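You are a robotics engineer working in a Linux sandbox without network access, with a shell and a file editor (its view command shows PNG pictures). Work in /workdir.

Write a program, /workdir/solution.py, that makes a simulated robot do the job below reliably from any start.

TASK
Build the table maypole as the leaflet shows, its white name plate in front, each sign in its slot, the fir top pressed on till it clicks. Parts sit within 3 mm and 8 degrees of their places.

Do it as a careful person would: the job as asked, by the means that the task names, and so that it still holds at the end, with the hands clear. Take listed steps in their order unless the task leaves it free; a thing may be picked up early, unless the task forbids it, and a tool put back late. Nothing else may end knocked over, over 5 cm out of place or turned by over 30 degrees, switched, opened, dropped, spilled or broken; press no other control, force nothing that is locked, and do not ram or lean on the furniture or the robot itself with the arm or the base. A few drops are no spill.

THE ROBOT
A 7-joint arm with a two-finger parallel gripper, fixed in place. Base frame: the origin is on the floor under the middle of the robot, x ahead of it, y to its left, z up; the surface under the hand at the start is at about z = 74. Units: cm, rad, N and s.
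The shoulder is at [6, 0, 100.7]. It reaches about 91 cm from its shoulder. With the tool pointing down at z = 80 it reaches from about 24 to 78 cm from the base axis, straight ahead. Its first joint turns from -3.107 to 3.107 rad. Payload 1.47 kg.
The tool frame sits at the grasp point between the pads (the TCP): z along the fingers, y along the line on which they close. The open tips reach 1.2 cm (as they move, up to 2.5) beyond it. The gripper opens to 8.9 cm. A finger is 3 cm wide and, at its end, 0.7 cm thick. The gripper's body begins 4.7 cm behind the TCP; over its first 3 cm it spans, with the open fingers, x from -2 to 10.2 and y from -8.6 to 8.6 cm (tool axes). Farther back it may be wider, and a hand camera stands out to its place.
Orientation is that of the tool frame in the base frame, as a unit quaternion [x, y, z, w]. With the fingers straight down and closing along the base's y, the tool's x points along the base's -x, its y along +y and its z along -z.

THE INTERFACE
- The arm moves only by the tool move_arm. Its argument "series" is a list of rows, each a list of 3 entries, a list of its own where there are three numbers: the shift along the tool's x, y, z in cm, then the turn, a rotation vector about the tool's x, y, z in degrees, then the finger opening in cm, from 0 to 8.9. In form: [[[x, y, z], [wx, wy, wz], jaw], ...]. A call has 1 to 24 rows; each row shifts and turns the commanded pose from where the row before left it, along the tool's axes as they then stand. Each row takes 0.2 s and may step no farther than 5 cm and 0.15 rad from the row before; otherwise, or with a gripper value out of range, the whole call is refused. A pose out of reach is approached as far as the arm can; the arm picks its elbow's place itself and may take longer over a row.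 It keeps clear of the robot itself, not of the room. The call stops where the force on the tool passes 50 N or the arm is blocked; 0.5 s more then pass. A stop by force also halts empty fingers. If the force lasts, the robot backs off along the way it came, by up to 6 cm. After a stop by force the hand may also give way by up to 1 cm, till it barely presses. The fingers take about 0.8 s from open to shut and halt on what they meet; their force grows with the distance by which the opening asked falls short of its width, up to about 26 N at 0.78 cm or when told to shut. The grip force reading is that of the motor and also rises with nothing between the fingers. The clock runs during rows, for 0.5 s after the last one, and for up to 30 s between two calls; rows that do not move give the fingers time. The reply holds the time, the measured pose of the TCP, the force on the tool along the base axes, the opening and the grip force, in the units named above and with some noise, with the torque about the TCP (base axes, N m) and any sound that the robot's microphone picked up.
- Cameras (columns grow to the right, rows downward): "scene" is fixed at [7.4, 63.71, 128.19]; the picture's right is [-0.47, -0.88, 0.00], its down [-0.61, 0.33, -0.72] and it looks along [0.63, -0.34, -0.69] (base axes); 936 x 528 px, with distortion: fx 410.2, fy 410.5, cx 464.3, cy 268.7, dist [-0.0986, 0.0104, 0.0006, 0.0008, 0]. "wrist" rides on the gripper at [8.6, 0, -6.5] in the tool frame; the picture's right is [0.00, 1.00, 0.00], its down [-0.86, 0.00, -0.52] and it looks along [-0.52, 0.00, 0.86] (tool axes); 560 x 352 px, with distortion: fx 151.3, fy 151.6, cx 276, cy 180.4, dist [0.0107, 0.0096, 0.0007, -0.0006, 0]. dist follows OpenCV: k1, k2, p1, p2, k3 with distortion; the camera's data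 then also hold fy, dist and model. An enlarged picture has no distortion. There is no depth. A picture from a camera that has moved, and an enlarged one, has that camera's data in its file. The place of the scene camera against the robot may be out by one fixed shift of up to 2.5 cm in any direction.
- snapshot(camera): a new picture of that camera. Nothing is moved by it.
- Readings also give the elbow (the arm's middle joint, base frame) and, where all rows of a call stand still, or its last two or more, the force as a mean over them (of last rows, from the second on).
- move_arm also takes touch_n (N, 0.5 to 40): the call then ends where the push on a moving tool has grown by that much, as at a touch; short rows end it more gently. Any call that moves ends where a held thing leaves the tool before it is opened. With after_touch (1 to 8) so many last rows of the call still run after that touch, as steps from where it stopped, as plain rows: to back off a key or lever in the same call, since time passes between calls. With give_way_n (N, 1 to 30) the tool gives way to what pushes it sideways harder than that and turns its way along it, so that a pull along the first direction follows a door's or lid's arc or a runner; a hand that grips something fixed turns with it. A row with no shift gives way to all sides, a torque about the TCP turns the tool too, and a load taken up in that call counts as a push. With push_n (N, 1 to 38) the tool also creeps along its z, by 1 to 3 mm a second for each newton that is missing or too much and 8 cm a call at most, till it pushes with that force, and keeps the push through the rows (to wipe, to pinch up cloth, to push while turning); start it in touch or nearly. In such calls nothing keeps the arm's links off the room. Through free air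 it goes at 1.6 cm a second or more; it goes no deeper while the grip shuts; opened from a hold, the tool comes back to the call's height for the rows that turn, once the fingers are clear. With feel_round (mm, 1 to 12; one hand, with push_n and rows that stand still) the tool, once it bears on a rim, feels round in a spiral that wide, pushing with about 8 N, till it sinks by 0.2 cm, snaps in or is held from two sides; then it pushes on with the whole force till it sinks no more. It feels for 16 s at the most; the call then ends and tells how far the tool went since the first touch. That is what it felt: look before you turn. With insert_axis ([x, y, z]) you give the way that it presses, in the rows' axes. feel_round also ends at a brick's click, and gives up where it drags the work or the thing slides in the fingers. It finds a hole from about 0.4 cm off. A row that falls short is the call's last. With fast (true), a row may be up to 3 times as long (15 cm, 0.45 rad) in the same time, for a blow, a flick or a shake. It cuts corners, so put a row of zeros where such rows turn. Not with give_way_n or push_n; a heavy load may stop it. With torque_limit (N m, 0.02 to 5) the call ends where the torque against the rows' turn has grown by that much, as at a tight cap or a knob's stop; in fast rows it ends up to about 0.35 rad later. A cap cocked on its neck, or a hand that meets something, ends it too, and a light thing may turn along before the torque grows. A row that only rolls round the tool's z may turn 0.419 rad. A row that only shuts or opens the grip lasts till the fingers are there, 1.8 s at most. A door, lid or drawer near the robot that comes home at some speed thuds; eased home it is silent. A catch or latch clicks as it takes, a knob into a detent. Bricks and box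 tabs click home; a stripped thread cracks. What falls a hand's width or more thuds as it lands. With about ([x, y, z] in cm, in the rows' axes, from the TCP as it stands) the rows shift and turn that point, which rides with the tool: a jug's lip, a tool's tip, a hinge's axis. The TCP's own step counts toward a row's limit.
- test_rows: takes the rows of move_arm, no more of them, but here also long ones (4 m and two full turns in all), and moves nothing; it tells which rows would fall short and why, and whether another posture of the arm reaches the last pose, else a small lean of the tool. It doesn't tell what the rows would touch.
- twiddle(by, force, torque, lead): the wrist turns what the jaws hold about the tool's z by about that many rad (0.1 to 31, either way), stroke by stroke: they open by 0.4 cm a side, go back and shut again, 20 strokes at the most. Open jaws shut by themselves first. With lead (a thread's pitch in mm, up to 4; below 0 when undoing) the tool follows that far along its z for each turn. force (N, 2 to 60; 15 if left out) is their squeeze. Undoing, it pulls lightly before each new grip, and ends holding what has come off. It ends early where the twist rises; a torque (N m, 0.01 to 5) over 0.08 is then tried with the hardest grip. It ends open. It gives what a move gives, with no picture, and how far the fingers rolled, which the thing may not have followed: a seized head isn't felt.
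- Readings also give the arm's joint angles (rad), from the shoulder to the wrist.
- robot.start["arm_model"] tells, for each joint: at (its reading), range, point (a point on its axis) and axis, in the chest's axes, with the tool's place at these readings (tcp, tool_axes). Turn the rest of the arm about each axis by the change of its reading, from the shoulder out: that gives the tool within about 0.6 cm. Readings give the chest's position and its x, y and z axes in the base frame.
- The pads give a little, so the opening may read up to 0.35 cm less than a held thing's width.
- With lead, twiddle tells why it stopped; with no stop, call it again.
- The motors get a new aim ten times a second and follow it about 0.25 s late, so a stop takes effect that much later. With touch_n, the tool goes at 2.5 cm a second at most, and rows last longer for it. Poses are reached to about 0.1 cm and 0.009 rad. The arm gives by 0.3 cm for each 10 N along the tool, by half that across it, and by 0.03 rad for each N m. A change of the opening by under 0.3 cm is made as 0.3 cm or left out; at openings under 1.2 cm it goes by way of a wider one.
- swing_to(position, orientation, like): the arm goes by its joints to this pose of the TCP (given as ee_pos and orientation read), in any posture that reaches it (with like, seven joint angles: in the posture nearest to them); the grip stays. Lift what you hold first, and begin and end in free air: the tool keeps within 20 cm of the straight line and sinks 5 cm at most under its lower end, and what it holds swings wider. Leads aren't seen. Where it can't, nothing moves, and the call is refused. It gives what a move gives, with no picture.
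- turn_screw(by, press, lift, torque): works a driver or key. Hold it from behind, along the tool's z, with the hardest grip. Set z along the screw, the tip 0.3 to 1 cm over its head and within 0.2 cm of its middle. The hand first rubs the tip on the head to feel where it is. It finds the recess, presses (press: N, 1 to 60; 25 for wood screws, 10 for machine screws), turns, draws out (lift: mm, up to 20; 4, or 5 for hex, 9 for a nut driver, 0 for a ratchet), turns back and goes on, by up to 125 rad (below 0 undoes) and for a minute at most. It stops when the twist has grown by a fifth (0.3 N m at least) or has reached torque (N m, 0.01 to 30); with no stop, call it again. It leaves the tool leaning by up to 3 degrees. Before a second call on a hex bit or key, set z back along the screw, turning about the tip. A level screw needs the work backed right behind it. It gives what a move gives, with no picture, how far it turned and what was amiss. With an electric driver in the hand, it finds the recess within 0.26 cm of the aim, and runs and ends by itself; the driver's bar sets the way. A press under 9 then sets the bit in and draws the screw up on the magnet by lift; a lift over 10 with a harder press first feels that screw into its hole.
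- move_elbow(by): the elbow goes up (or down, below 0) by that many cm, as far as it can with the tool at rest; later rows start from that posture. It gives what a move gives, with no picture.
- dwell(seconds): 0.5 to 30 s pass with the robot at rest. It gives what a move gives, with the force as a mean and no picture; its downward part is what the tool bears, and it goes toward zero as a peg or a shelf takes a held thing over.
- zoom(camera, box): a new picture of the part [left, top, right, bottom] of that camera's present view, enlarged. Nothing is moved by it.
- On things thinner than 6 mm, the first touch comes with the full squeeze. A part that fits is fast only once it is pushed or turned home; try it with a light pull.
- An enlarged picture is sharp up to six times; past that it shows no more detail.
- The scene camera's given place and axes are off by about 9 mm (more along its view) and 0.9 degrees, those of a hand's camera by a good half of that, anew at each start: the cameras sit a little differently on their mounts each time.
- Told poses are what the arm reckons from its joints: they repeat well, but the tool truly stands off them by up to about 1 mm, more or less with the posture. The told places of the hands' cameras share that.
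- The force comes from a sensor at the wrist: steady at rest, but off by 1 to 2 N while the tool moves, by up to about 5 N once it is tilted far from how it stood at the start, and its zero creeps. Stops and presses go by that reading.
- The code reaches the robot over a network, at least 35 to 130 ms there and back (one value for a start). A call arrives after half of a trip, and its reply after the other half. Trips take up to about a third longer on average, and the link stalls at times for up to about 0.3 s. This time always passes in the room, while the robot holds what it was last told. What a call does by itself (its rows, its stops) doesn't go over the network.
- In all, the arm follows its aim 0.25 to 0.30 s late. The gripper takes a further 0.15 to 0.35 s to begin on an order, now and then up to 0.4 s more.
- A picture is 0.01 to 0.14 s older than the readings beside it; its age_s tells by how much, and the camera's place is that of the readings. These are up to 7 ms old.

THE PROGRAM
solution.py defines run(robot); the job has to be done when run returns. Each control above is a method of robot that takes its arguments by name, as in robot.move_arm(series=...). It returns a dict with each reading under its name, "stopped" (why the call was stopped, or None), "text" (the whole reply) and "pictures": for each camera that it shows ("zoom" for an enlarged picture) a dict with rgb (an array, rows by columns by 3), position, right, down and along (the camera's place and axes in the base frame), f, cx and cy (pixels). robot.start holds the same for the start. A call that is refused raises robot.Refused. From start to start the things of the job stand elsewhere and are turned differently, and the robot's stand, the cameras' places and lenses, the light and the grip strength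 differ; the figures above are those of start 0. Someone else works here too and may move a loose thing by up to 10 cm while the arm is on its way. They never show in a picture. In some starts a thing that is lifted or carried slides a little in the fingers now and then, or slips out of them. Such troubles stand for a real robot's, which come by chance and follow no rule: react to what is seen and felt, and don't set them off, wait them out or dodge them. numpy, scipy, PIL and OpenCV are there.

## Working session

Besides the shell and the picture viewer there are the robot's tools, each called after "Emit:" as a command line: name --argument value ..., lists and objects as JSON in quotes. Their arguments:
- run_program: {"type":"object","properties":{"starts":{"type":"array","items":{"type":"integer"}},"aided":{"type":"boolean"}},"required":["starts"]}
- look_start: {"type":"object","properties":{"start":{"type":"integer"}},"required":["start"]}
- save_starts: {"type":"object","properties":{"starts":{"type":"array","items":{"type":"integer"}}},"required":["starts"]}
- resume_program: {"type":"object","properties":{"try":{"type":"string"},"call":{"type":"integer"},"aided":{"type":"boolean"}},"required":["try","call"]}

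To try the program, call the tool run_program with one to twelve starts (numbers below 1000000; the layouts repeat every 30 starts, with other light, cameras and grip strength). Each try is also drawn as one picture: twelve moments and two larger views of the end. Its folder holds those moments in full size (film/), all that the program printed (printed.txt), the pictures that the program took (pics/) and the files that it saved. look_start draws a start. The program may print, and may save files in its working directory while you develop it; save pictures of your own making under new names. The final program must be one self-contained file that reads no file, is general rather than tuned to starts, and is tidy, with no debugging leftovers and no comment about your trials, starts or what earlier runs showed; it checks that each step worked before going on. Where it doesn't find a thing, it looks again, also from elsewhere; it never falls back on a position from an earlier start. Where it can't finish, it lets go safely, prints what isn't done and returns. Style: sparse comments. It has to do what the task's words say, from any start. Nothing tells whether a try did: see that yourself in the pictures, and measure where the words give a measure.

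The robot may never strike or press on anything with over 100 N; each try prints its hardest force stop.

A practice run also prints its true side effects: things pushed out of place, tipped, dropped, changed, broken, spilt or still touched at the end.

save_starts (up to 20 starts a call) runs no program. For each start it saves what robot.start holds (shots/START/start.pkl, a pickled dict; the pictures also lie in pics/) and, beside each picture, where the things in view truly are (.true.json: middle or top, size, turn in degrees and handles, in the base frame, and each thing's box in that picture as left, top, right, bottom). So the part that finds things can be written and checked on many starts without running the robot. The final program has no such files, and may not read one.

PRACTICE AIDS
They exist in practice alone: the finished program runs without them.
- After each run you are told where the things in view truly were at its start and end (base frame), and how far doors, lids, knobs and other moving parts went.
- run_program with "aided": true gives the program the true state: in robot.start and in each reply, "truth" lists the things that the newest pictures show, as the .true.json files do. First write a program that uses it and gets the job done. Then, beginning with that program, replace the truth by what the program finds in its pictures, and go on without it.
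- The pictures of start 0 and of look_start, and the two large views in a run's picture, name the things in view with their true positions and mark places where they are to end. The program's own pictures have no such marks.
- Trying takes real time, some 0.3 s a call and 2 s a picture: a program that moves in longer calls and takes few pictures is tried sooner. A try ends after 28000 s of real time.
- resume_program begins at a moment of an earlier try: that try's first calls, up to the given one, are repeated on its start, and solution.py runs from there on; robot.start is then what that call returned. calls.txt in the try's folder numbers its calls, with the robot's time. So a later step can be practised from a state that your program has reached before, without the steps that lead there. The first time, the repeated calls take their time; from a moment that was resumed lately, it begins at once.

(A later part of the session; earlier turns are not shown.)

```bash
cd /workdir && cat src/h_hand.py src/c_vision.py
```

```text
# ---------------------------------------------------------------- handling the parts

class Handler(Bench):
    """Takes parts up and puts them down."""

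    def check_hold(self):
        if abs(self.arm.width - self.hold.width) > 0.4:
            raise Trouble('the %s is not in the fingers as it should be' % self.held.kind.name)

    def back_off(self):
        """Goes out the way it came in, till the hand and its load are clear of everything."""
        arm, room, way = self.arm, self.room(), self.way_out
        self.way_out = UP
        for _ in range(3):
            length, q = 0.0, arm.posture()
            while q is not None and length < (18 if way[2] > 0.95 else 9) and room.gap(q) < 2.8:
                q = arm.chain.solve(pose((length + 1) * way) @ arm.aim, q, strict=False)
                length += q is not None
            if length == 0 or arm.line(pose(length * way) @ arm.aim, step=0.5, touch_n=15):
                return

    def grasp(self, part, grip):
        """Closes the fingers on the part, with a look from above it and another just before."""
        arm, kind, shape = self.arm, part.kind, part.shape
        arm.set_jaw(grip.opening)
        self.go(pose(grip.out) @ part.pose @ grip.tool)
        self.way_out = unit(grip.out)
        others, views, before = self.known(part), [], part.pose
        for least in (0.4, 0.25):
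            views.append(self.shoot(part.middle, min(shape.radius, 6) + 1))
            T = refine(shape, part.pose, views, [0.1, 0.1, 0.005, 0.001, 0.001, 0.02 * (kind not in POLES)], others,
                       FINE[1:], before)
            report('take', part, agreement(shape, T, views[-1:], others), delta(pose(part.middle), part.pose, T))  #DEV
            if agreement(shape, T, views[-1:], others) < least and surface(shape, T, views[-1], others)[2] > 0.3:
                raise Trouble('the %s is no longer where it was' % kind.name)
            part.pose = T
            arm.settle(T @ grip.tool, 1.5 * UP)
            if apart(arm.hand, T @ grip.tool)[0] > 0.4:
                raise Trouble('the fingers met something at the %s' % kind.name)
        arm.set_jaw(0)
        if abs(arm.width - grip.hold.width) > 0.4:
            arm.set_jaw(grip.opening)
            raise Trouble('the fingers missed the %s' % kind.name)
        self.held, self.hold, self.in_hand = part, grip.hold, inv(arm.hand) @ part.pose
        self.in_hand[1, 3] -= apply(self.in_hand, grip.hold.point)[1]
        part.handled = True

    def take(self, part, grip):
        self.grasp(part, grip)
        self.back_off()
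        self.check_hold()

    def look_in_hand(self):
        """Measures how the part sits in the fingers; tells whether it has slid."""
        self.check_hold()
        kind, shape = self.held.kind, self.held.shape
        view = self.eyes.shoot(apply(self.arm.hand @ self.in_hand, shape.middle), min(shape.radius, 7) + 1)
        T = view.hand @ self.in_hand
        pads = view.hand @ pose(apply(self.in_hand, self.hold.point))
        frame = inv(T) @ pads @ turn(y=np.arctan2(-pads[2, 0], -pads[2, 2]))
        spin = 0.01 * (kind.folds == 2)

        def fit(P, bonus, spread=(0.02, 0.05, 0.06, 0.002, 0.005, spin), reaches=FINE[2:]):
            P = refine(shape, P, [view], spread, reaches=reaches, frame=P @ frame)
            return agreement(shape, P, [view]) + bonus, P
        downwards = np.outer(np.arange(-0.8, 1.6, 0.05), (T @ frame)[:3, 2])
        fits = [fit(T, 0), fit(search(shape, [T], downwards, [view], 0.1)[0][1], -0.04)]
        if self.hold.width > 0.8:  # a sign that is held by its faces shows only its edge
            axis = np.arange(-1.5, 1.6, 0.15)
            poses = [pads @ turn(y=a) @ inv(pads) @ T for a in np.arange(-0.7, 0.71, 0.07)]
            rough = search(shape, poses, grid(axis, [0], axis) @ pads[:3, :3].T, [view], 0.15)
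            fits += [fit(P, -0.09, (0.3, 0.05, 0.3, 0.005, 0.1, 3 * spin), FINE) for _, P in fits + rough[:3]]
        score, best = max(fits, key=lambda item: item[0] - 0.15 * apart(T, item[1])[1])
        self.in_hand = inv(view.hand) @ best
        self.held.pose = best  #DEV
        distance, angle = apart(T @ frame, best @ frame)
        report('in hand', self.held, score, 'SLID' * int(distance > 0.2 or angle > 0.05), np.array([a for a, _ in fits[:3]]), delta(pads, T, best))  #DEV
        if score < 0.3:
            raise BadGrip('the %s is not to be made out in the fingers' % kind.name)
        return distance > 0.2 or angle > 0.05

    def let_go(self, opening, back=0.0):
        arm, part = self.arm, self.held
        part.pose = arm.hand @ self.in_hand
        arm.set_jaw(max(opening, arm.width + 0.35))
        self.held = None
        if back:
            arm.line(arm.aim @ shift(z=-back), step=0.3, touch_n=8)
        self.back_off()

    def lay(self, T, height=4.0):
        """Puts the held part down at T."""
        arm, part = self.arm, self.held
        tips_over = apart(part.kind.levelled(T), T)[1] > 0.1
        self.go(shift(z=height) @ T @ inv(self.in_hand))
        arm.line(shift(z=-height - 0.6) @ arm.aim, step=0.2, touch_n=3)
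        arm.line(shift(z=0.1) @ arm.aim)
        self.let_go(arm.width + 0.6, back=1.6)
        if tips_over:
            part.lose()

    def slide(self, part):
        """Pushes or drags a part that the fingers cannot get round into the open."""
        arm, drag = self.arm, part.kind in SIGNS and abs(part.pose[2, 1]) > 0.9
        for H, move, out in slides(self.room(part), part.shape, part.pose, self.known(part), drag):
            arm.set_jaw(0)
            if self.go_first([pose(out) @ H]):
                break
        else:
            raise Trouble('the hand cannot get at the %s' % part.kind.name)
        note('  DRAG' if drag else '  SHOVE', H[:3, 3], move, H[:3, 2], out)  #DEV
        self.way_out, part.handled = unit(out), True
        if arm.line(shift(z=0.4 * drag) @ H, step=0.5, touch_n=4):
            strokes = int(np.linalg.norm(move) / 1.5) if drag else 1
            for _ in range(strokes):
                if drag and arm.line(shift(z=-1.1) @ arm.aim, step=0.1, touch_n=2.5):
                    break
                arm.line(pose(move / strokes - 0.15 * drag * UP) @ arm.aim, step=0.3, touch_n=4 + 4 * drag)
                arm.line(pose(0.4 * UP if drag else -0.6 * unit(move)) @ arm.aim)
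            part.pose = pose((arm.hand - H)[:3, 3]) @ part.pose
        note('  slid', (arm.hand - H)[:3, 3])  #DEV
        self.back_off()
        part.lose()

    def free_spots(self, part):
        """Free places on the table between the things, off the maypole's site and within easy reach."""
        room, site = self.room(part), apply(self.foot.pose, grid(np.arange(-13, 14), (-4, 0, 4), [0]))
        spots = apply(self.foot.pose, grid(np.arange(-44, 45, 2), np.arange(-20, 31, 2), [0]))
        space = cKDTree(np.vstack([room.cloud, site])[:, :2]).query(spots[:, :2])[0] - min(part.shape.radius, 5)
        inside = beyond(self.bounds, spots) < -3
        cost = np.abs(self.arm.chain.range(spots) - 50) / 4 - np.minimum(space, 9)
        chosen = []
        for k in np.argsort(cost):
            if inside[k] and space[k] > 1 and all(np.linalg.norm(spots[k] - spot) > 8 for spot in chosen):
                chosen.append(spots[k])
        return chosen[:5]

    def move_over(self, part, suits=lambda T: True):
        """Lays the part down anew in a free place: in a pose that suits, or else in one that leads to such a pose."""
        room, kind, spots = self.room(part), part.kind, self.free_spots(part)

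        def moves(T, places, test):
            usable = sorted(itertools.islice(picks(room, kind, T, final=False), 120), key=lambda grip: grip.cost)
            for P in layings(kind, T, places):
                grip = next((grip for grip in usable if can_lay(room, kind, P, grip.tool, grip.hold.width)), None)
                if grip and test(pose(self.below(apply(P, kind.shape.middle))) @ kind.grounded(kind.levelled(P))):
                    yield grip, P
        detours = moves(part.pose, spots[:1], lambda T: any(moves(T, spots[:1], suits)))
        for grip, T in itertools.chain(moves(part.pose, spots, suits), detours):
            note('  RELAY', T[:3, 3], lean(T), grip.hold.width, grip.out)  #DEV
            self.take(part, grip)
            self.look_in_hand()
            return self.lay(T)
        self.slide(part)

    def set_aside(self):
        """Puts the held part down in a free place: as it would lie best, or else as it hangs in the fingers."""
        part, room, spots = self.held, self.room(), self.free_spots(self.held)
        self.hold = self.hold._replace(width=self.arm.width)
        proper = (T for T in layings(part.kind, self.arm.hand @ self.in_hand, spots)
                  if can_lay(room, part.kind, T, inv(self.in_hand), self.hold.width))
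        plain = (pose(spot) @ part.kind.grounded(hand_pose(0, self.arm.chain.bearing(spot) + side) @ self.in_hand)
                 for side in (0, 0.8, -0.8, 1.6) for spot in spots)
        for T in itertools.chain(itertools.islice(proper, 5), plain):
            if room.space(part.shape, T) > 1 and self.go_first([shift(z=7) @ T @ inv(self.in_hand)]):
                note('  ASIDE', T[:3, 3], lean(T))  #DEV
                return self.lay(T, 7.0)
        raise Trouble('there is no place to put the %s down' % part.kind.name)

    def recover(self, keep):
        """Gets the hand clear after a mishap; it keeps that part if it still has it well."""
        arm = self.arm
        if self.held:
            arm.follow([arm.aim] * 4)
            if arm.width < 0.2:
                self.held.pose = arm.hand @ self.in_hand
                self.held.lose()
                self.held = None
        self.back_off()
        if self.held and (self.held is not keep or abs(arm.width - self.hold.width) > 0.4):
            self.set_aside()


# ---------------------------------------------------------------- seeing

FINE, COARSE = (0.3, 0.2, 0.12, 0.07, 0.05), (0.6, 0.45, 0.3, 0.2, 0.12, 0.07)


def colour_maps(image):
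    """How well each pixel suits each colour; the image is scaled so that the table is (1, 1, 1)."""
    r, g, b = cv2.split(image)
    total = r + g + b + 0.03
    x, y, light = (r - g) / total, (g - b) / total, total / 3
    strength, hue = np.hypot(x, y), np.degrees(np.arctan2(y, x))

    def within(v, a, b, c, d):
        return np.minimum(ramp(v, a, b), ramp(v, d, c))
    red = within(hue, -35, -20, 10, 18) * ramp(strength, 0.14, 0.26)
    pale = ramp(strength, 0.125, 0.085)
    white = pale * np.maximum(ramp(light, 1.05, 1.3), 0.8 * ramp(x + y, 0.02, 0.045) * ramp(light, 0.35, 0.55))
    return np.array([
        np.full_like(r, 0.6),
        within(hue, 85, 105, 165, 180) * ramp(strength, 0.035, 0.085),
        red,
        within(hue, 2, 12, 29, 37) * within(strength, 0.06, 0.11, 0.38, 0.5) * ramp(light, 1.3, 1.0),
        within(hue, 27, 36, 60, 72) * within(strength, 0.065, 0.105, 0.3, 0.38),
        within(hue, 44, 52, 80, 92) * ramp(strength, 0.18, 0.28),
        within(hue, -170, -150, -95, -75) * ramp(strength, 0.05, 0.11),
        white,
        ramp(light, 0.55, 0.33) * ramp(strength, 0.22, 0.13),
        np.minimum(red + white, 1),
        ramp(strength, 0.075, 0.04) * ramp(light, 0.25, 0.4)], np.float16)


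class Sight:
    """What a camera would take in that sits at mount on the hand, with the hand at that pose and holding load."""

    def __init__(self, picture, hand, mount, jaw, load=None):
        self.hand, self.mount, self.jaw, self.load = hand, mount, jaw, load
        self.f, self.centre = picture['f'], np.array([picture['cx'], picture['cy']])
        self.size = np.array(picture['rgb'].shape[1::-1])

    @property
    def camera(self):
        return self.hand @ self.mount

    def project(self, points):
        p = apply(inv(self.camera), points)
        return self.centre + self.f * p[..., :2] / np.maximum(p[..., 2:], 0.01)

    def inside(self, pixels, margin=2):
        return np.all((pixels > margin) & (pixels < self.size - 1 - margin), axis=-1)

    def scale(self, point):
        """Pixels to the cm at that point."""
        return self.f / max(apply(inv(self.camera), point)[2], 1.0)


class View(Sight):
    """An undistorted picture."""

    def __init__(self, picture, hand, mount, table_colour, jaw):
        super().__init__(picture, hand, mount, jaw)
        self.image = cv2.GaussianBlur(picture['rgb'].astype(np.float32) / np.float32(table_colour), (0, 0), 0.7)
        self.colours = colour_maps(self.image)
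        level = np.sqrt(cv2.blur(self.image.mean(2), (9, 9)) + 0.1)[..., None]
        self.gx = cv2.Scharr(self.image, cv2.CV_32F, 1, 0) / (32 * level)
        self.gy = cv2.Scharr(self.image, cv2.CV_32F, 0, 1) / (32 * level)
        self.spread = {}

    def maps(self, slack):
        """Colour maps, then edge maps for eight directions, widened by about slack pixels."""
        slack = int(np.round(1.5 ** np.round(np.log(max(slack, 1)) / np.log(1.5))))
        if slack not in self.spread:
            xx, yy, xy = dot(self.gx, self.gx), dot(self.gy, self.gy), dot(self.gx, self.gy)
            strength = np.sqrt(np.hypot(xx - yy, 2 * xy))
            angle = np.arctan2(2 * xy, xx - yy)
            disc = cv2.getStructuringElement(cv2.MORPH_ELLIPSE, (slack // 2 * 2 + 1,) * 2)
            edges = [cv2.dilate(np.float32(ramp(strength, 0.015, 0.11) * ramp(np.cos(angle - k * np.pi / 4), 0.3, 0.9)),
                                disc) for k in range(8)]
            blurred = [cv2.GaussianBlur(m, (0, 0), 0.5 * slack) for m in list(np.float32(self.colours)) + edges]
            self.spread[slack] = np.uint8(255 * np.array(blurred))
        return self.spread[slack]


def sample(image, pixels):
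    pixels = np.float32(pixels)
    return cv2.remap(image, pixels[..., 0], pixels[..., 1], cv2.INTER_CUBIC, borderMode=cv2.BORDER_REPLICATE)


def in_sight(shape, T, view, points, others):
    """Which of the shape's points lie in the picture, hidden by nothing."""
    eye, world = view.camera[:3, 3], apply(T, points)
    seen = np.flatnonzero(view.inside(view.project(world)))
    target = apply(T, shape.middle)
    blockers = [(shape, T, -0.012)] + [(s, P, 0.06) for s, P in others]
    blockers += [(FINGER, view.hand @ P, 0.05) for P in finger_poses(view.jaw)]
    if view.load:
        blockers.append((view.load[0], view.hand @ view.load[1], 0.15))
    for other, P, grow in blockers:
        middle = apply(P, other.middle) - eye
        along = np.clip(middle @ (target - eye) / np.sum((target - eye) ** 2), 0, 1)
        if len(seen) and np.linalg.norm(middle - along * (target - eye)) < other.radius + shape.radius:
            back = inv(P)
            seen = seen[~other.hides(apply(back, eye), apply(back, world[seen]), grow)]
    return seen


def outline(shape, T, view, others=()):
    """The visible edge points, and in the picture their places and outward normals."""
    e = shape.edges
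    eye = apply(inv(T), view.camera[:3, 3])
    rays = unit(eye - e[:, :3])
    c1, c2 = dot(rays, e[:, 6:9]), dot(rays, e[:, 9:12])
    brink = (c1 > 0) != (c2 > 0)
    index = np.flatnonzero(brink | (e[:, 17] > 0) & (np.minimum(c1, c2) > 0.12))
    index = index[in_sight(shape, T, view, e[index, :3], others)]
    e, rays, brink = e[index], rays[index], brink[index]
    n1, n2, inward = e[:, 6:9], e[:, 9:12], e[:, 12:15]
    across = unit(np.cross(rays, e[:, 3:6]))
    across *= np.where(dot(across, inward) > 0, -1, 1)[:, None]
    # a rounded edge shows a little inside the sharp one
    bulge = np.where(brink[:, None], across, -inward)
    points = e[:, :3] + e[:, 18:] * (bulge - (n1 + n2) / (1 + dot(n1, n2))[:, None])
    pixels = view.project(apply(T, points))
    tangent = unit(view.project(apply(T, points + 0.01 * e[:, 3:6])) - pixels)
    normal = np.c_[-tangent[:, 1], tangent[:, 0]]
    normal *= np.sign(dot(normal, view.project(apply(T, points + 0.01 * across)) - pixels))[:, None]
    crease = ~brink & (dot(n1, n2) < 0.99)
    return points, pixels, normal, e[:, 15].astype(int), e[:, 16] * np.where(crease, 0.3, 1.0), index


def surface(shape, T, view, others=(), most=400):
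    eye = apply(inv(T), view.camera[:3, 3])
    index = np.flatnonzero((dot(unit(eye - shape.points), shape.normals) > 0.2) & (shape.colours != ANY))[:most]
    seen = index[in_sight(shape, T, view, shape.points[index], others)]
    return shape.points[seen], shape.colours[seen], len(seen) / max(len(index), 1)


def match(shape, T, view, reach, others=()):
    """Looks up to reach cm to both sides of each edge point for that edge in the picture."""
    points, pixels, normal, colour, weight, index = outline(shape, T, view, others)
    if not len(points):
        return points, pixels, normal, weight, weight, index
    span = max(2.0, reach * view.scale(apply(T, shape.middle)))
    t = np.arange(-np.ceil(span) - 1, np.ceil(span) + 1.1, 0.5)
    line = pixels[:, None] + t[:, None] * normal[:, None]
    gx, gy = sample(view.gx, line), sample(view.gy, line)
    nx, ny = normal[:, :1, None], normal[:, 1:, None]
    step = np.linalg.norm(gx * nx + gy * ny, axis=2)
    clean = np.maximum(step - 1.2 * np.linalg.norm(gx * ny - gy * nx, axis=2) - 0.008, 0)
    within = np.clip(np.round(line - 2.5 * normal[:, None]), 0, view.size - 1).astype(int)
    merit = clean / (clean + 0.05) * (0.4 + 0.6 * view.colours[colour[:, None], within[..., 1], within[..., 0]])
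    merit = merit[:, 2:-2] * ((step[:, 2:-2] >= step[:, 1:-3]) & (step[:, 2:-2] > step[:, 3:-1]))
    k = np.argmax(merit * np.exp(-(t[2:-2] / span) ** 2), axis=1)
    rows = np.arange(len(k))
    before, peak, after = step[rows, k], step[rows, k + 2], step[rows, k + 4]
    offset = t[k + 2] + np.clip(0.5 * (after - before) / np.maximum(2 * peak - before - after, 1e-6), -0.5, 0.5)
    return points, pixels + offset[:, None] * normal, normal, weight * merit[rows, k], weight, index


def refine(shape, T, views, spread, others=(), reaches=FINE, prior=None, frame=None):
    """Fits the shape's edges to the views.

    spread tells how far the pose may be from prior along and about the axes of frame,
    by default the base's axes at the shape's origin.
    """
    prior = T if prior is None else prior
    frame = pose(prior[:3, 3]) if frame is None else frame
    change = inv(frame) @ T @ inv(prior) @ frame
    x = np.r_[change[:3, 3], rotvec(change[:3, :3])]
    stiffness = np.diag(1 / np.square(np.maximum(spread, 1e-5)))
    for reach in reaches:
        matches = [(view, match(shape, T, view, reach, others)) for view in views]
        for _ in range(4):
            H, g = stiffness.copy(), -stiffness @ x
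            for view, (points, found, normal, weight, _, _) in matches:
                camera, world = view.camera, apply(T, points)
                p = apply(inv(camera), world)
                pull = np.c_[normal, -dot(normal, p[:, :2]) / p[:, 2]] * view.f / p[:, 2:] @ camera[:3, :3].T
                J = np.hstack([pull @ frame[:3, :3], np.cross(world - apply(frame, x[:3]), pull) @ frame[:3, :3]])
                error = dot(found - view.project(world), normal)
                width = max(0.7, 0.4 * reach * view.scale(apply(T, shape.middle)))
                w = 6 * weight / (1 + (error / width) ** 2) ** 2
                H += J.T @ (J * w[:, None])
                g += J.T @ (w * error)
            x += np.linalg.solve(H, g)
            T = frame @ pose(x[:3], rot(x[3:])) @ inv(frame) @ prior
    return T


def agreement(shape, T, views, others=()):
    """From 0 to 1: how well the edges and the colours in the views bear out the pose."""
    hit = length = good = count = 0.0
    for view in views:
        points, found, normal, weight, full, _ = match(shape, T, view, 0.08, others)
        error = dot(found - view.project(apply(T, points)), normal)
        width = max(1.2, 0.04 * view.scale(apply(T, shape.middle)))
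        hit += np.sum(np.minimum(3 * weight, full) * np.exp(-(error / width) ** 2))
        length += full.sum()
        points, colours, _ = surface(shape, T, view, others)
        u, v = np.round(view.project(apply(T, points))).astype(int).T
        shaded = 0.6 * (colours == WHITE) * view.colours[BARE, v, u]  # white in the shade is as grey as the table
        good += np.maximum(view.colours[colours, v, u], shaded).sum()
        count += len(points)
    return np.sqrt(hit / (length + 0.5) * good / (count + 5))


def scores(shape, T, offsets, views, slack, others=(), most=50):
    """A quick measure of fit for the pose T shifted by each of the offsets."""
    total, share = np.zeros((2, len(offsets))), 0.3
    for view in views:
        skin, colours, seen = surface(shape, T, view, others, most)
        if seen < 0.15:
            continue
        points, _, normal, _, weight, _ = outline(shape, T, view, others)
        if not len(points):
            continue
        k = np.searchsorted(np.cumsum(weight), (np.arange(most) + 0.5) / most * weight.sum())
        ways = len(view.colours) + np.round(np.arctan2(normal[k, 1], normal[k, 0]) * 8 / np.pi).astype(int) % 8
        maps = view.maps(slack * view.scale(apply(T, shape.middle)))
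        pixels = view.project(apply(T, np.vstack([skin, points[k]])) + offsets[:, None])
        pixels = np.clip(pixels + 0.5, 0, view.size - 1).astype(int)
        values = maps[np.r_[colours, ways], pixels[..., 1], pixels[..., 0]]
        total += seen * np.array([values[:, :len(skin)].mean(1), values[:, len(skin):].mean(1)]) / 255
        share += seen
    return np.sqrt(total[0] * total[1]) / share


def search(shape, poses, offsets, views, slack, others=()):
    """Each of the poses at its best offset, the best first."""
    found = []
    for T in poses:
        values = scores(shape, T, offsets, views, slack, others)
        found.append((values.max(), pose(offsets[values.argmax()]) @ T))
    return ranked(found)
```

```bash
cd /workdir && cat src/bb_parts.py && ls runs | tail -20 && grep -h "off seat" runs/03[2-4]*/printed.txt | awk '{print $(NF-2)}' | sort -n | uniq -c | tail -12
```

```text
def foot_shape():
    return Shape([cone(6.98, 0, 6.98, 0.65, BLACK, 96, weight=0.3), cone(6.99, 0.65, 6.98, 1.68, GREEN, 96, weight=0.5),
                  cone(6.95, 1.68, 2, 2.35, GREEN, 24, weight=0), box(1, 1, 2.35, 4.17, WOOD, bevel=0.1, weight=2),
                  box(6.23, 2.2, 2.35, 2.51, WHITE, y=-4.3, bevel=0.04)], gap=0.2)


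def board_shape():
    pegs = [Solid(circle(0.42, 1.15, 12) + (x, 0, 0), circle(0.42, 2.35, 12) + (x, 0, 0), WOOD) for x in (-6.5, 6.5)]
    return Shape([box(19.9, 5.9, 0, 1.15, WOOD)] + pegs, gap=0.2)


def leaflet_shape():
    sheet = np.array([(-21, -9.6, 0.45), (21, -9.6, 0.45), (21, 5.4, 26.5), (-21, 5.4, 26.5)])
    prop = np.array([(0, -9.0, 0), (0, 9.65, 0), (0, 2.5, 20)])
    return Shape([Solid(sheet, sheet + (0, 0.1, -0.05), WHITE),
                  Solid(prop - (17, 0, 0), prop + (17, 0, 0), ANY, weight=0)], gap=0.4)


def arm_shape(length, slots):
    holes = [rectangle(1.1, 1.1, 1.18)] + [rectangle(1.5, 0.7, 1.18, x) for x in slots]
    return Shape([box(length - 0.08, 1.97, 0, 1.18, BROWN)], [rim(hole) for hole in holes])


def sign_shape(colour):
    half = [(1.19, 0, 1.1), (1.7, 0, 2.27), (1.7, 0, 4.48)]
    face = np.array(half + [(0, 0, 4.98)] + [(-x, y, z) for x, y, z in half[::-1]])

    def paint(p, _, colours):
        return np.where((np.abs(p[:, 0]) < 1.25) & (np.abs(p[:, 2] - 3.05) < 1.35), ANY, colours)
    shape = Shape([Solid(face - (0, 0.295, 0), face + (0, 0.295, 0), colour, bevel=0.06),
                   box(1.38, 0.59, 0, 1.1, WOOD, bevel=0.06)], paint=paint, gap=0.11)
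    shape.cloud[:, 0] *= 0.85  # a sign yields a little in its slot
    return shape


def wreath_shape(radius):
    tube = circle(0.545, 0, 10)[:, [0, 2, 1]] + (radius, 0, 0.6)
    ring = [Solid(apply(turn(z=a), tube), apply(turn(z=a + np.pi / 8), tube), GREEN, capped=False, weight=0.2)
            for a in np.arange(16) * np.pi / 8]
    spokes = [rod(*apply(turn(z=a), [(0.9, 0, 1.6), (radius - 0.17, 0, 1.16)]), 0.12, RED, weight=0.4)
              for a in (np.arange(4) + 0.5) * np.pi / 2]
    return Shape([cone(0.9, 0, 0.9, 2.8, WHITE)] + ring + spokes, [rim(circle(0.54, 2.8))])


def fir_shape():
    return Shape([cone(1.0, 0, 1.0, 1.6, BROWN), cone(1.8, 1.6, 1.8, 1.86, GREEN), cone(1.8, 1.86, 1.1, 2.9, GREEN),
                  cone(1.5, 2.9, 0.7, 4.2, GREEN), cone(1.0, 4.2, 0.06, 5.8, GREEN)], gap=0.12)


def tip_reach(jaw):
    """How far the finger tips stand beyond the TCP."""
    return np.sqrt(5.5 ** 2 - (jaw / 2 - 0.9) ** 2) - 3.0


def finger_poses(jaw):
    return [turn(z=a) @ shift(0, jaw / 2, tip_reach(jaw)) for a in (0, np.pi)]


FINGER = Shape([box(3.2, 0.8, -4, 0, BLACK, y=0.4), box(3.2, 1.5, -6, -2, BLACK, y=0.75)], gap=0.5)


# ---------------------------------------------------------------- the kit

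# The pads close on point, reach depth beyond it and stay above floor; only a final hold serves to set the part.
# The hand comes from the part's top, or from where the turn side takes the top.
Hold = namedtuple('Hold', 'point width depth floor yaws round cost final side', defaults=(False, 0.0, True, pose()))


def all_round(n):
    return tuple(np.arange(n) * FULL / n)


class Kind:
    """A sort of thing: its telling colour, the ways it may lie, its symmetry and how it may be held.

    A rest is a turn, the angle after which its heading repeats, and the number of headings to try.
    """

    def __init__(self, name, shape, colour, rests, folds=1, holds=()):
        self.name, self.shape, self.colour, self.folds, self.holds = name, shape, colour, folds, holds
        self.round = any(hold.round for hold in holds)
        self.ups = np.array([R[2, :3] for R, _, _ in rests])
        self.rests = [self.grounded(turn(z=k * period / n) @ R) for R, period, n in rests for k in range(n)]

    def grounded(self, T):
        """The pose shifted so that the thing rests on the origin."""
        return shift(*-apply(T, self.shape.middle)[:2], -self.shape.bottom(T)) @ T

    def levelled(self, T):
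        """The pose turned into the nearest rest."""
        ups = apply(turn(z=heading(T[2]) + np.pi), self.ups) if self.round else self.ups
        up = T[:3, :3] @ ups[np.argmax(ups @ T[2, :3])]
        return pivot(apply(T, self.shape.middle), unit(np.cross(up, UP)) * np.arccos(min(up[2], 1))) @ T


def pole_kind(name, top, holds):
    rests = [(turn(), FULL, 8)] + [(turn(y=QUARTER) @ turn(z=k * FULL / 3), FULL, 20) for k in range(3)]
    return Kind(name, pole_shape(top), RED, rests, 4, holds)


def arm_kind(name, length, slots):
    rests = [(turn(), HALF, int(1.6 * length)), (turn(x=QUARTER), HALF, int(1.6 * length)), (turn(x=-QUARTER), HALF, 0)]
    places = np.arange(-3, 4) * (length / 6 - 0.6)
    holds = [Hold((x, 0, 0.7), 2.0, 0.52, 0.0, (0, HALF), cost=0.1 * abs(x), final=x == 0) for x in places]
    holds += [Hold((x, -0.5 * way, 0.59), 1.2, 0.35, 0.0, (0, HALF), False, 0.1 * abs(x), False, turn(x=way * QUARTER))
              for x in places for way in (1, -1)]
    return Kind(name, arm_shape(length, slots), BROWN, rests, 2, holds)


def sign_kind(name, colour):
    rests = [(turn(), HALF, 10), (turn(x=QUARTER), FULL, 20), (turn(x=-QUARTER), FULL, 0)]
    rests += [(turn(y=way * a), FULL, 12 * (way > 0)) for a in (1.15, QUARTER, 2.855) for way in (1, -1)]
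    holds = [Hold((0, 0, 3.6), 3.4, 0.5, 0.0, (QUARTER, -QUARTER)),
             Hold((0, 0, 3.5), 0.6, 1.25, 0.0, (0, HALF), cost=0.8)]
    holds += [Hold((0, 0, 2.49), 5.0, 0.5, 0.0, (0, HALF), cost=5, final=False, side=turn(x=QUARTER))]
    return Kind(name, sign_shape(colour), colour, rests, 2, holds)


def wreath_kind(name, radius, overturned):
    rests = [(turn(), QUARTER, 6), (turn(y=HALF), QUARTER, 6)]
    rests += [(turn(y=overturned) @ turn(z=a), FULL, 12) for a in (0, QUARTER / 2)]
    holds = [Hold((0, 0, 2.4), 1.8, 0.55, 1.8, all_round(16), True),
             Hold((0, 0, 0.4), 1.8, 0.5, 0.0, all_round(8), False, 1.0, False, turn(x=HALF)),
             Hold((0, 0, 0.6), 2 * radius + 1.1, 0.8, 0.0, all_round(8), True, 2.0, False)]
    holds += [Hold(apply(turn(z=a), (0, -radius, 0.6)), 1.1, 0.6, 0.0, (0, HALF), False, 1.0, False,
                   turn(z=a) @ turn(x=QUARTER)) for a in all_round(16)]
    return Kind(name, wreath_shape(radius), GREEN, rests, 4, [hold for hold in holds if hold.width < OPEN - 1])


FOOT = Kind('foot', foot_shape(), GREEN, [(turn(), FULL, 24)])
LEAFLET = Kind('leaflet', leaflet_shape(), WHITE, [(turn(), FULL, 0)])
HOLDER = Kind('sign holder', Shape([box(19.94, 9.94, 0, 1.6, WOOD)], gap=0.2), WOOD, [(turn(), HALF, 30)])
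BOARD = Kind('peg board', board_shape(), WOOD, [(turn(), HALF, 30)])
SECTION = pole_kind('pole section', [box(0.99, 0.99, 5.3, 8.5, WOOD, bevel=0.1)],
                    [Hold((0, 0, 7.2), 1.0, 1.3, 5.8, all_round(4)),
                     Hold((0, 0, 4.4), 2.2, 1.2, 0.0, all_round(8), True, 1.0),
                     Hold((0, 0, 7.2), 1.2, 1.3, 5.8, (0, HALF), True, 3.0, final=False)])
TIP = pole_kind('pole tip',
                [cone(0.5, 5.5, 0.5, 12.3, WOOD, weight=0.5), cone(0.5, 12.3, 0.35, 12.5, WOOD, weight=0.2)],
                [Hold((0, 0, 7.2), 1.0, 1.3, 5.8, all_round(16), True),
                 Hold((0, 0, 4.4), 2.2, 1.2, 0.0, all_round(8), True, 1.0)])
DOWEL = Shape([cone(0.5, 0, 0.5, 1.7, WOOD, capped=False)], gap=0.1)
LONG_ARM = arm_kind('long cross arm', 22.0, (-9, -4.6, 4.6, 9))
SHORT_ARM = arm_kind('short cross arm', 13.2, (-4.6, 4.6))
BELL, SKEP, STEIN, TREE, HEART, FLOWER = SIGNS = [
    sign_kind('red bell sign', RED), sign_kind('yellow skep sign', YELLOW), sign_kind('blue stein sign', BLUE),
    sign_kind('green fir sign', GREEN), sign_kind('white heart sign', WHITE), sign_kind('black flower sign', BLACK)]
LARGE_WREATH, SMALL_WREATH = WREATHS = wreath_kind('large wreath', 3.68, 2.63), wreath_kind('small wreath', 2.27, 2.34)
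FIR_TOP = Kind('fir top', fir_shape(), GREEN, [(turn(), FULL, 1), (turn(y=1.985), FULL, 20), (turn(y=1.107), FULL, 20)],
               24, [Hold((0, 0, 1.73), 3.6, 1.25, 0.3, all_round(16), True)])
POLES = (SECTION, TIP)
ARMS = (LONG_ARM, SHORT_ARM)
SLABS = (HOLDER, BOARD, *ARMS)
HOLDER_SLOTS = [shift(x, y, 0.5) for x in (-6.8, 0, 6.8) for y in (-3.2, 3.2)]
BOARD_PEGS = [shift(x, 0, 1.2) @ turn(z=a) for x in (-6.5, 0, 6.5) for a in all_round(4)]
RACKS = {HOLDER: (SIGNS, HOLDER_SLOTS), BOARD: ([TIP], BOARD_PEGS)}
PLAIN = {kind: Shape(kind.shape.solids) for kind in POLES}
# Once found, the tip is followed without its stripes and the holder with its slots.
FOLLOWED_AS = {TIP: PLAIN[TIP],
               HOLDER: Shape(HOLDER.shape.solids, [rim(apply(T, rectangle(1.6, 0.8, 1.1))) for T in HOLDER_SLOTS])}

# The leaflet's steps: the part, the step that brought the part it goes on (0 is the foot, None the sign holder),
# its seat on that part, and how far it slides in.
Step = namedtuple('Step', 'kind on seat depth')
STEPS = [Step(SECTION, 0, shift(z=2.4), 1.8), Step(LONG_ARM, 1, shift(z=5.5), 3.0),
         Step(SKEP, 2, shift(-4.6, 0, 0.1), 1.1), Step(HEART, 2, shift(4.6, 0, 0.1), 1.1),
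         Step(STEIN, 2, shift(-9, 0, 0.1), 1.1), Step(TREE, 2, shift(9, 0, 0.1), 1.1),
         Step(SECTION, 1, shift(z=6.7), 1.8), Step(SHORT_ARM, 7, shift(z=5.5), 3.0),
         Step(BELL, 8, shift(-4.6, 0, 0.1), 1.1), Step(FLOWER, 8, shift(4.6, 0, 0.1), 1.1),
         Step(TIP, 7, shift(z=6.7), 1.8), Step(LARGE_WREATH, 11, shift(z=5.5), 7.0),
         Step(SMALL_WREATH, 11, shift(z=8.3), 4.2), Step(FIR_TOP, 11, shift(z=11.1), 1.4)]


class Thing:
    def __init__(self, kind):
        self.kind = kind
        self.shape = FOLLOWED_AS.get(kind, kind.shape)
        self.pose = self.hint = None
        self.handled, self.missing, self.touch_ups = False, False, 0

    @property
    def middle(self):
        return apply(self.pose, self.shape.middle)

    def lose(self):
        self.hint, self.pose = self.middle, None
031_start42
031_start43
032_start38
032_start44
032_start45
032_start46
032_start47
032_start49
033_start41
033_start50
033_start51
033_start53
033_start55
033_start56
034_start30
034_start32
034_start34
034_start36
034_start58
034_start59
```

```bash
cd /workdir && cat src/f_plan.py src/e_motion.py
```

```text
# ---------------------------------------------------------------- planning grips

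# tool is the tool's pose in the part's frame; out leads to where the hand comes from.
Grip = namedtuple('Grip', 'cost tool hold opening out', defaults=(OPEN, UP))


def finger_corners(H, jaw):
    corners = [(x, y, z) for x, z in ((1.5, -0.4), (1.1, 0), (-1.1, 0), (-1.5, -0.4)) for y in (0, 0.75)]
    return np.vstack([apply(H @ P, corners) for P in finger_poses(jaw)])


def finger_low(H, jaw):
    return finger_corners(H, jaw)[:, 2].min()


def grips(kind, T, bearing, final):
    """The ways to hold a part that lies at T, at that bearing from the robot; the plainest first."""
    found, upright = [], lean(T) < 0.35
    tilts = np.radians(np.arange(-105, 106, 7.5) if final else np.arange(-180, 180, 7.5))
    for hold in (hold for hold in kind.holds if hold.final or not final):
        yaws = np.array(hold.yaws)
        if hold.round:
            yaws = bearing - heading(T[:3, 0]) + yaws if abs(T[2, 2]) > 0.94 else heading(T[2]) + np.array([0, HALF])
        floor = max(kind.shape.bottom(T) + 0.12, T[2, 3] + hold.floor if upright else 0)
        for yaw, tilt in itertools.product(yaws, tilts):
            H = T @ pose(hold.point) @ hold.side @ hand_pose(0, yaw, tilt)
            if H[2, 2] < -0.4:
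                H = H @ shift(np.clip(1.6 * H[2, 0], -0.8, 0.8), 0, hold.depth - tip_reach(hold.width))
                lift = max(0, floor - finger_low(H, hold.width))
                cost = (2 if final else 0.5) * abs(tilt) + np.arccos(min(-H[2, 2], 1)) + hold.cost
                if lift * abs(H[2, 1]) < 0.35:
                    found.append(Grip(cost, inv(T) @ shift(z=lift) @ H, hold))
    return sorted(found, key=lambda grip: grip.cost)


def headroom(shape, T, H):
    """How far the hand has to rise from H to be clear of the part at T."""
    return max(shape.top(T) - finger_low(H, 2) + 3, 6)


def ways_out(H, rise):
    """Straight up from H, or else back along the fingers."""
    return [rise * UP] + [-1.5 * rise * H[:3, 2]] * bool(H[2, 2] > -0.9)


def strain(room, H, out, width, openings, berth=BERTH):
    """How awkward it is to come to H and work the fingers there, and with which opening; or None."""
    fits = room.hand_height(H, width) > -0.15 and room.hand_gap(H, width) > (0 if berth else -0.25)
    q = room.chain.solve(H) if fits else None
    if q is None or room.chain.solve(pose(out) @ H, q) is None or room.link_gap(H, room.chain.forward(q)[1]) < 0:
        return None
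    best, stretch = None, 2 * max(0.9 - q[3], 0) + 4 * max(0.35 - q[5], 0)
    for k, spare in enumerate(openings):
        opening = min(width + spare, OPEN)
        gap = room.hand_gap(H, opening, out, berth)
        cost = 0.4 * k + 1.5 * max(0.7 - gap, 0) + 0.05 * q[6] ** 2 + 0.1 * q[4] ** 2 + stretch
        if gap > 0.05 and finger_low(H, opening) > room.table and (best is None or cost < best[0]):
            best = cost, opening
        if best and gap > 0.7:
            break
    return best


def picks(room, kind, T, final):
    """The grips that the arm can take on a part at T; a scant one will do if it is not the final one."""
    own, height = Room(room.chain, room.table, [(kind.shape, T)]), kind.shape.bottom(T) - room.table
    cloud, socketed = apply(T, kind.shape.cloud), height > 3 or lean(T) < 0.35 and kind in (*SIGNS, TIP)

    def variants(grip):
        for short, aside in [(0, 0)] if final else itertools.product((0, 0.4, 0.8), (0, 0.7, -0.7)):
            tool, width = grip.tool @ shift(aside, 0, -short), grip.hold.width
            (x, _, z), H = apply(inv(tool), grip.hold.point), T @ tool
            if abs(x) < 1.45 - abs(aside) / 2 and z < tip_reach(width) - 0.1 and own.hand_gap(H, width + 0.8) > 0:
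                for k, out in enumerate(ways_out(H, headroom(kind.shape, T, H))[:1 if socketed else 2]):
                    effort = strain(room, H, out, width, (2.4, 1.4, 0.8), BERTH * (height < 6))
                    if effort and (height > 6 or not room.roofs(cloud, out)):
                        cost = grip.cost + effort[0] + 2 * abs(aside) + 3 * short + k
                        yield Grip(cost, tool, grip.hold, effort[1], out)
    for grip in grips(kind, T, room.chain.bearing(T[:3, 3]), final):
        yield from itertools.islice(variants(grip), 1)


def seating(room, step, goal, tool, width):
    """The cost of the best of the part's like poses at the goal, its turn, and the opening that lets go; or None."""
    options, folds = [], step.kind.folds
    for k in range(folds):
        T = goal @ turn(z=k * FULL / folds)
        rise = max(step.depth + 4, headroom(step.kind.shape, T, T @ tool))
        effort = strain(room, T @ tool, rise * UP, width, (1.4, 0.4), 0)
        if effort:
            line_of_sight = spaced(T[:3, 3] + step.depth * UP, apply(T @ tool, CAMERA), 0.5)[4:]
            flaws = 0.8 * (k > 0) + 3 * (room.tree.query(line_of_sight)[0].min() < 0.6) if step.kind in SIGNS else 0
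            options.append((effort[0] + flaws, turn(z=k * FULL / folds), effort[1]))
    return min(options, key=lambda option: option[0], default=None)


def direct_grip(room, seat_room, step, T, goal, choices=16):
    """A grip that takes the part from T straight to its seat, or None."""
    options = []
    for grip in picks(room, step.kind, T, final=True):
        seat = seating(seat_room, step, goal, grip.tool, grip.hold.width)
        if seat:
            options.append(grip._replace(cost=grip.cost + seat[0]))
            if len(options) >= choices:
                break
    return min(options, key=lambda grip: grip.cost, default=None)


def layings(kind, T, spots):
    """Poses in which the part, now at T, could be put down; a flat one may be left to tip the rest of the way."""
    if kind.folds == 2:
        normal = T[:3, 1 if kind in SIGNS else 2]
        tips = sorted((unit(np.cross(face, UP)) * np.arccos(np.clip(face[2], -1, 1)) for face in (normal, -normal)
                       if face[2] > -0.8), key=np.linalg.norm)
        rests = [turn(*share * tip) @ T for share in (1, 0.75, 0.55) for tip in tips if share == 1 or tip @ tip > 0.1]
    else:
        tilted = [turn(y=a) @ turn(z=b) for a in (0.45, 0.8, lean(kind.rests[-1])) for b in all_round(8)]
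        rests = [turn()] + (tilted * (kind in WREATHS) + [kind.levelled(T)]) * bool(lean(T) > 0.6)
    for rest, spot, k in itertools.product(rests, spots, (0, 1, -1, 2, -2, 3, -3, 4, -4, 5, -5, 6)):
        yield pose(spot) @ kind.grounded(turn(z=(k + DICE.uniform(-0.4, 0.4)) * FULL / 12) @ rest)


def can_lay(room, kind, T, tool, width):
    if T[2, :3] @ tool[:3, 2] > -0.25 or room.space(kind.shape, T) < 1:
        return False
    fall = max(room.table + 0.05 - finger_low(T @ tool, width + 0.6), 0)
    H = shift(z=fall) @ T @ tool
    out = headroom(kind.shape, T, H) * UP - 1.6 * H[:3, 2]
    return fall < (1 if kind in SIGNS else 0.25) and strain(room, H, out, width, (0.6,))


def openness(room, shape, T, others, way):
    """How well the part would lie after each cm that it can slide that way from T."""
    cloud, middle, merits = apply(T, shape.cloud), apply(T, shape.middle), []
    plan, tall = cKDTree(room.cloud[:, :2]), cKDTree(room.cloud[room.tall, :2])
    for move in np.outer(np.arange(10), way):
        if overlap(shape, pose(move + 0.2 * UP) @ T, others) > overlap(shape, T, others) + 0.02:
            break
        space, end = np.minimum(plan.query((cloud + move)[:, :2])[0], 4), middle + move
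        remote = max(abs(room.chain.range(end) - 48), 14) + 4 * max(beyond(room.bounds, end), -3)
        merits.append(space.min() + space.mean() + min(tall.query(end[:2])[0], 8) - remote / 2 - 0.1 * len(merits))
    return merits


def slides(room, shape, T, others, drag):
    """How the shut fingers could push the part into the open, or drag it by its top: pose, move and way out."""
    cloud, middle, own, plans = apply(T, shape.cloud), apply(T, shape.middle), Room(room.chain, 0, [(shape, T)]), []
    hands = []  # with their lowest point at the origin
    for tilt in np.linspace(0, 1.1, 500):
        H = hand_pose(0, FULL * DICE.random(), tilt) @ turn(z=DICE.choice(all_round(8)))
        corners = finger_corners(H, 0)
        H = pose(-corners[corners[:, 2] < corners[:, 2].min() + 0.05].mean(0)) @ H
        if room.hand_height(pose(middle) @ H, 0) > 0 and room.chain.solve(pose(middle) @ H) is not None:
            hands.append((tilt, H))
    for way in apply(turn(z=DICE.random()), circle(1, 0, 16)):
        merits, longest = openness(room, shape, T, others, way), 1
        spot = cloud[np.linalg.norm((cloud - middle - 0.9 * way)[:, :2], axis=1) < 0.6]
        for tilt, H in hands:
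            if drag:
                H = pose(np.r_[spot[:, :2].mean(0), spot[:, 2].max()]) @ H
            else:
                level = shape.bottom(T) + 0.2 + DICE.random() ** 2 * (np.ptp(cloud[:, 2]) - 0.6)
                H = pose(np.r_[middle[:2], level]) @ H
                while own.hand_gap(H, 0) < 0.15:
                    H = pose(-0.4 * way) @ H
            clear = (room.hand_gap(pose(k * way) @ H, 0, berth=BERTH) > 0.05 for k in range(len(merits)))
            length = len(list(itertools.takewhile(bool, clear))) - 1
            if length > longest:
                best = 2 + np.argmax(merits[2:length + 1])
                for out in ways_out(H, 7):
                    if (drag or own.hand_gap(H, 0, out) > 0) and all(
                            strain(room, pose(k * way) @ H, out, 0, (0,)) for k in (0, best)):
                        plans.append((merits[best] - tilt + DICE.random(), H, best * way, out))
                        longest = length
                        break
            if longest >= len(merits) - 1:
                break
    return [plan[1:] for plan in ranked(plans)]


def viewpoints(room, hand, kind, T, others, beside=None):
    """Poses of the hand from which the camera sees the thing well, and from another side than beside."""
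    shape, options = kind.shape, []
    target, distance = apply(T, shape.middle), max(18.0, 2.5 * shape.radius)
    points = apply(T, shape.points[:30] + 0.1 * shape.normals[:30])
    near = [(s, inv(P)) for s, P in others if np.linalg.norm(apply(P, s.middle) - target) < s.radius + distance]
    for slant, around in itertools.product((0.42, 0.75), all_round(12)):
        way = apply(turn(z=around) @ turn(y=slant), UP)
        alike = 0 if beside is None else way @ unit(beside - target)
        if alike > 0.95:
            continue
        eye = target + distance * way
        hidden = np.any([s.hides(apply(B, eye), apply(B, points)) for s, B in near], axis=0).mean()
        endwise = 0 if kind.round else abs(way @ T[:3, 0])
        flaws = 6 * hidden + slant + 3 * endwise + 10 * max(alike - 0.7, 0)
        bearing = room.chain.bearing(eye)
        for side, pitch, back in itertools.product((azimuth(hand), bearing, bearing + 1.3, bearing - 1.3),
                                                   (0.05, 0.33), (0, 5, 11)):
            outward = way @ (np.cos(side), np.sin(side), 0)
            H = hand_pose(eye + back * way, side, pitch - np.arctan2(outward, way[2])) @ pose(-CAMERA)
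            far, angle = apart(hand, H)
            options.append((flaws + far / 40 + 0.7 * angle + back / 8 + 0.2 * abs(wrap(side - bearing)), H))
    for _, H in sorted(options, key=lambda option: option[0]):
        q = room.chain.solve(H) if room.height(H) > 7 and room.hand_gap(H, room.jaw) > 3 else None
        if q is not None and room.gap(q) > 3:
            yield H


# ---------------------------------------------------------------- moving

def hand_boxes(jaw):
    """Boxes round the hand, as middles and half sizes. All but the fingers have a margin."""
    y, z = jaw / 2, tip_reach(jaw)
    finger = [(-1.1, 1.1, y, y + 0.85, z - 1, z), (-1.5, 1.5, y, y + 0.95, z - 2, z - 0.4),
              (-1.5, 1.5, y, y + 1.25, z - 2, z - 0.6), (-1.65, 1.65, y, y + 1.6, z - 6, z - 1.2),
              (-1.9, 1.9, y, y + 4.4, -9, z - 4.6)]
    body = [(-2.6, 2.6, -6, 6, -9, -4.5), (-4.6, 4.6, -6, 6, -17, -7.2), (6.2, 10.8, -2.2, 2.2, -9.5, -4.1),
            (3, 9, -1.5, 1.5, -14, -8), (-7.4, -3, -3.5, 3.5, -14, -8.2)]
    boxes = np.array(finger + [(a, b, -d, -c, e, f) for a, b, c, d, e, f in finger] + body).reshape(-1, 3, 2)
    return boxes.mean(2), (boxes[..., 1] - boxes[..., 0]) / 2


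def beyond(bounds, points):
    """How far the points lie outside the part of the table that the things stood on."""
    return (points[..., :2] @ bounds[:, :2].T + bounds[:, 2]).max(-1)


class Room:
    """Tells how clear of the things and the table the arm is, with that opening and that load."""

    def __init__(self, chain, table, things, bounds=None, jaw=OPEN, load=((0, 0, 0),)):
        self.chain, self.table, self.bounds, self.jaw, self.load = chain, table, bounds, jaw, load
        self.cloud = np.vstack([apply(T, shape.cloud) for shape, T in things] + [np.zeros((1, 3))])
        self.tree, self.tall = cKDTree(self.cloud), self.cloud[:, 2] > table + 6.5

    def hand_height(self, H, jaw):
        middles, halves = hand_boxes(jaw)
        return np.min(apply(H, middles)[:, 2] - halves @ np.abs(H[2, :3])) - self.table

    def hand_gap(self, H, jaw, out=0 * UP, berth=0.0):
        """The hand's least gap at H and on its way out from there."""
        middles, halves = hand_boxes(jaw)
        low, high = (middles - halves).min(0) - 4, (middles + halves).max(0) + 4
        p, way, length = apply(inv(H), self.cloud), out @ H[:3, :3], np.linalg.norm(out)
        near = np.all((p > np.minimum(low, low + way)) & (p < np.maximum(high, high + way)), axis=1)
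        p, spare, gap, way = p[near], berth * self.tall[near], 4.0, unit(way)
        for s in np.arange(0, length + 0.2, 0.4):
            gaps = (np.abs(p[:, None] - s * way - middles) - halves).max(2).min(1) - spare
            gap = gaps.min(initial=gap)
            if gap < 0:
                break
            p, spare = p[gaps < gap + length - s], spare[gaps < gap + length - s]
        return gap

    def roofs(self, points, out):
        """Whether something overhead would be hit by the points on that way out."""
        over = self.cloud[self.tall & (self.cloud[:, 2] > points[:, 2].max())]
        over = over[np.linalg.norm(over - points.mean(0), axis=1) < 22]
        shadows = [p[:, :2] - p[:, 2:] * out[:2] / out[2] for p in (over, points)]
        return cKDTree(shadows[0]).query(shadows[1])[0].min() < BERTH

    def space(self, shape, T):
        return self.tree.query(apply(T, shape.cloud), distance_upper_bound=4.0)[0].min()

    def height(self, H):
        return min(self.hand_height(H, self.jaw), apply(H, self.load)[:, 2].min() - self.table)

    def link_gap(self, H, joints):
        line = np.vstack([spaced(joints[3], joints[4], 3), spaced(joints[4], joints[6], 3), joints[[4, 6]],
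                          apply(H, [(0, 0, -19), (0, 0, -25)])])
        return min(self.tree.query(line, distance_upper_bound=11.0)[0].min(), line[:, 2].min() - self.table) - 7.0

    def gap(self, q):
        H, joints, _ = self.chain.forward(q)
        load_gap = self.tree.query(apply(H, self.load), distance_upper_bound=4.0)[0].min()
        stand_gap = self.chain.range(H[:3, 3]) - 22
        return min(self.hand_gap(H, self.jaw), self.link_gap(H, joints), self.height(H), load_gap, stand_gap)

    def route(self, start, goal, care=1.0, clear=2.5, cruise=9.5):
        """Joint positions between which straight moves lead from start to goal; care scales the gaps near these."""
        chain, ends, nodes = self.chain, np.array([start, goal]), [start, goal]
        for q, rise, inward in itertools.product((start, goal, (start + goal) / 2), (4, 9, 15, 24), (-9, 0, 8, 18)):
            H = chain.forward(q)[0]
            nodes.append(chain.solve(pose(rise * UP - inward * unit((H[:3, 3] - chain.shoulder) * (1, 1, 0))) @ H, q))
        for t in DICE.random(30):
            q = start + t * (goal - start) + DICE.normal(size=7) * (0.3, 0.3, 0, 0.3, 0.2, 0.2, 0.5)
            nodes.append(q if chain.allows(q) else None)
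        nodes = np.array([q for q in nodes if q is not None])
        slack = np.array([min(gap - 0.25, care * gap) for gap in map(self.gap, ends)])
        hands = np.array([chain.forward(q)[0] for q in ends])
        heights = np.array([self.height(H) for H in hands]) - 1.5

        def free(q):
            H = chain.forward(q)[0]
            floor = min(cruise, np.min(heights + 0.6 * np.linalg.norm(hands[:, :2, 3] - H[:2, 3], axis=1)))
            margin = min(clear, np.min(slack + 0.15 * care * np.linalg.norm((ends - q) * LEVERS, axis=1)))
            return self.height(H) > floor and self.gap(q) > margin
        nodes = nodes[[free(q) for q in nodes]]
        lengths = np.linalg.norm((nodes[:, None] - nodes) * LEVERS, axis=2) + 4
        if len(self.load) > 1:  # it is better carried over the table than over its edge
            lengths += 4 * np.maximum(beyond(self.bounds, np.array([chain.forward(q)[0][:3, 3] for q in nodes])) + 6, 0)
        proven = set()
        while True:
            before = dijkstra(lengths, indices=1, return_predecessors=True)[1]
            if before[0] < 0 and care < 1:
                raise NoWay('no clear way for the arm')
            if before[0] < 0:
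                return self.route(start, goal, 0.4)
            path = [0]
            while path[-1] != 1:
                path.append(before[path[-1]])
            for a, b in sorted(set(zip(path, path[1:])) - proven):
                steps = DICE.permutation(spaced(nodes[a] * LEVERS, nodes[b] * LEVERS, 1.5)) / LEVERS
                if not all(free(q) for q in steps):
                    lengths[a, b] = lengths[b, a] = 0
                    break
                proven.add((a, b))
            else:
                return nodes[path]


class Arm:
    """The robot's controls and its newest readings."""

    def __init__(self, robot):
        self.robot, self.chain = robot, Chain(robot.start)
        self.clicked = False
        self.read(robot.start)
        self.aim, self.jaw = self.hand, OPEN

    def read(self, reply):
        self.hand = pose(reply['ee_pos'], Rotation.from_quat(reply['orientation']).as_matrix())
        self.joints = np.array(reply['joint angles'])
        self.width = reply['grip_width']
        self.force = np.array(reply.get('mean force', reply['force']))
        self.clicked |= any(sound in str(reply.get('heard')) for sound in ('snap', 'click'))
        self.reply = reply

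    def call(self, control, **arguments):
        try:
            self.read(control(**arguments))
        except self.robot.Refused as refusal:
            self.aim = self.hand
            raise NoWay(str(refusal))

    def posture(self):
        q = self.chain.solve(self.aim, self.joints, strict=False)
        return self.joints if q is None else q

    def follow(self, poses, slack=1.5, **options):
        """Goes through the poses; tells whether it got to the end."""
        for k in range(0, len(poses), 24):
            rows = []
            for T in poses[k:k + 24]:
                step = inv(self.aim) @ T
                rows.append([step[:3, 3].tolist(), np.degrees(rotvec(step[:3, :3])).tolist(), float(self.jaw)])
                self.aim = T
            self.call(self.robot.move_arm, series=rows, **options)
            if self.reply['stopped'] or apart(self.hand, self.aim)[0] > slack:
                self.aim = self.hand
                return False
        return True

    def line(self, T, step=3.0, **options):
        distance, angle = apart(self.aim, T)
        n = int(max(distance / step, angle / 0.13)) + 1
        return self.follow([blend(self.aim, T, (k + 1) / n) for k in range(n)], **options)

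    def set_jaw(self, opening):
        self.jaw = min(opening, OPEN)
        self.follow([self.aim])

    def swing(self, T, q):
        self.call(self.robot.swing_to, position=T[:3, 3].tolist(), like=q.tolist(),
                  orientation=Rotation.from_matrix(T[:3, :3]).as_quat().tolist())
        self.aim = self.hand

    def travel(self, T, room):
        """Goes to T round all that is in the way; gently, if it carries something."""
        start, goal = self.posture(), self.chain.solve(T)
        if goal is None:
            goal = self.chain.solve(T, self.joints)
        if goal is None:
            raise NoWay('a pose is out of reach')
        path, pace = room.route(start, goal), 0.5 if len(room.load) > 1 else 1
        for a, b in zip(path, path[1:]):
            fine = [self.chain.forward(a + t * (b - a))[0] for t in np.linspace(0, 1, 21)]
            n = int(20 * max(max(d / 4.5, w / 0.135) for d, w in map(apart, fine, fine[1:])) / pace) + 1
            if not self.follow([self.chain.forward(a + (k + 1) / n * (b - a))[0] for k in range(n)]):
                raise Trouble('the arm was stopped on its way')
            if abs(self.joints[2]) > 0.3 and room.gap(b) > 2.4:
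                self.swing(self.aim, b)

    def settle(self, T, point):
        """Goes to T, and then trims the place of that point of the tool's frame."""
        self.line(T, step=1.0, touch_n=6)
        for _ in range(5):
            error = apply(T, point) - apply(self.hand, point)
            if np.linalg.norm(error * (1, 1, 0.4)) < 0.04 or np.linalg.norm(error) > 0.6:
                break
            self.line(pose(0.8 * error) @ self.aim)
```

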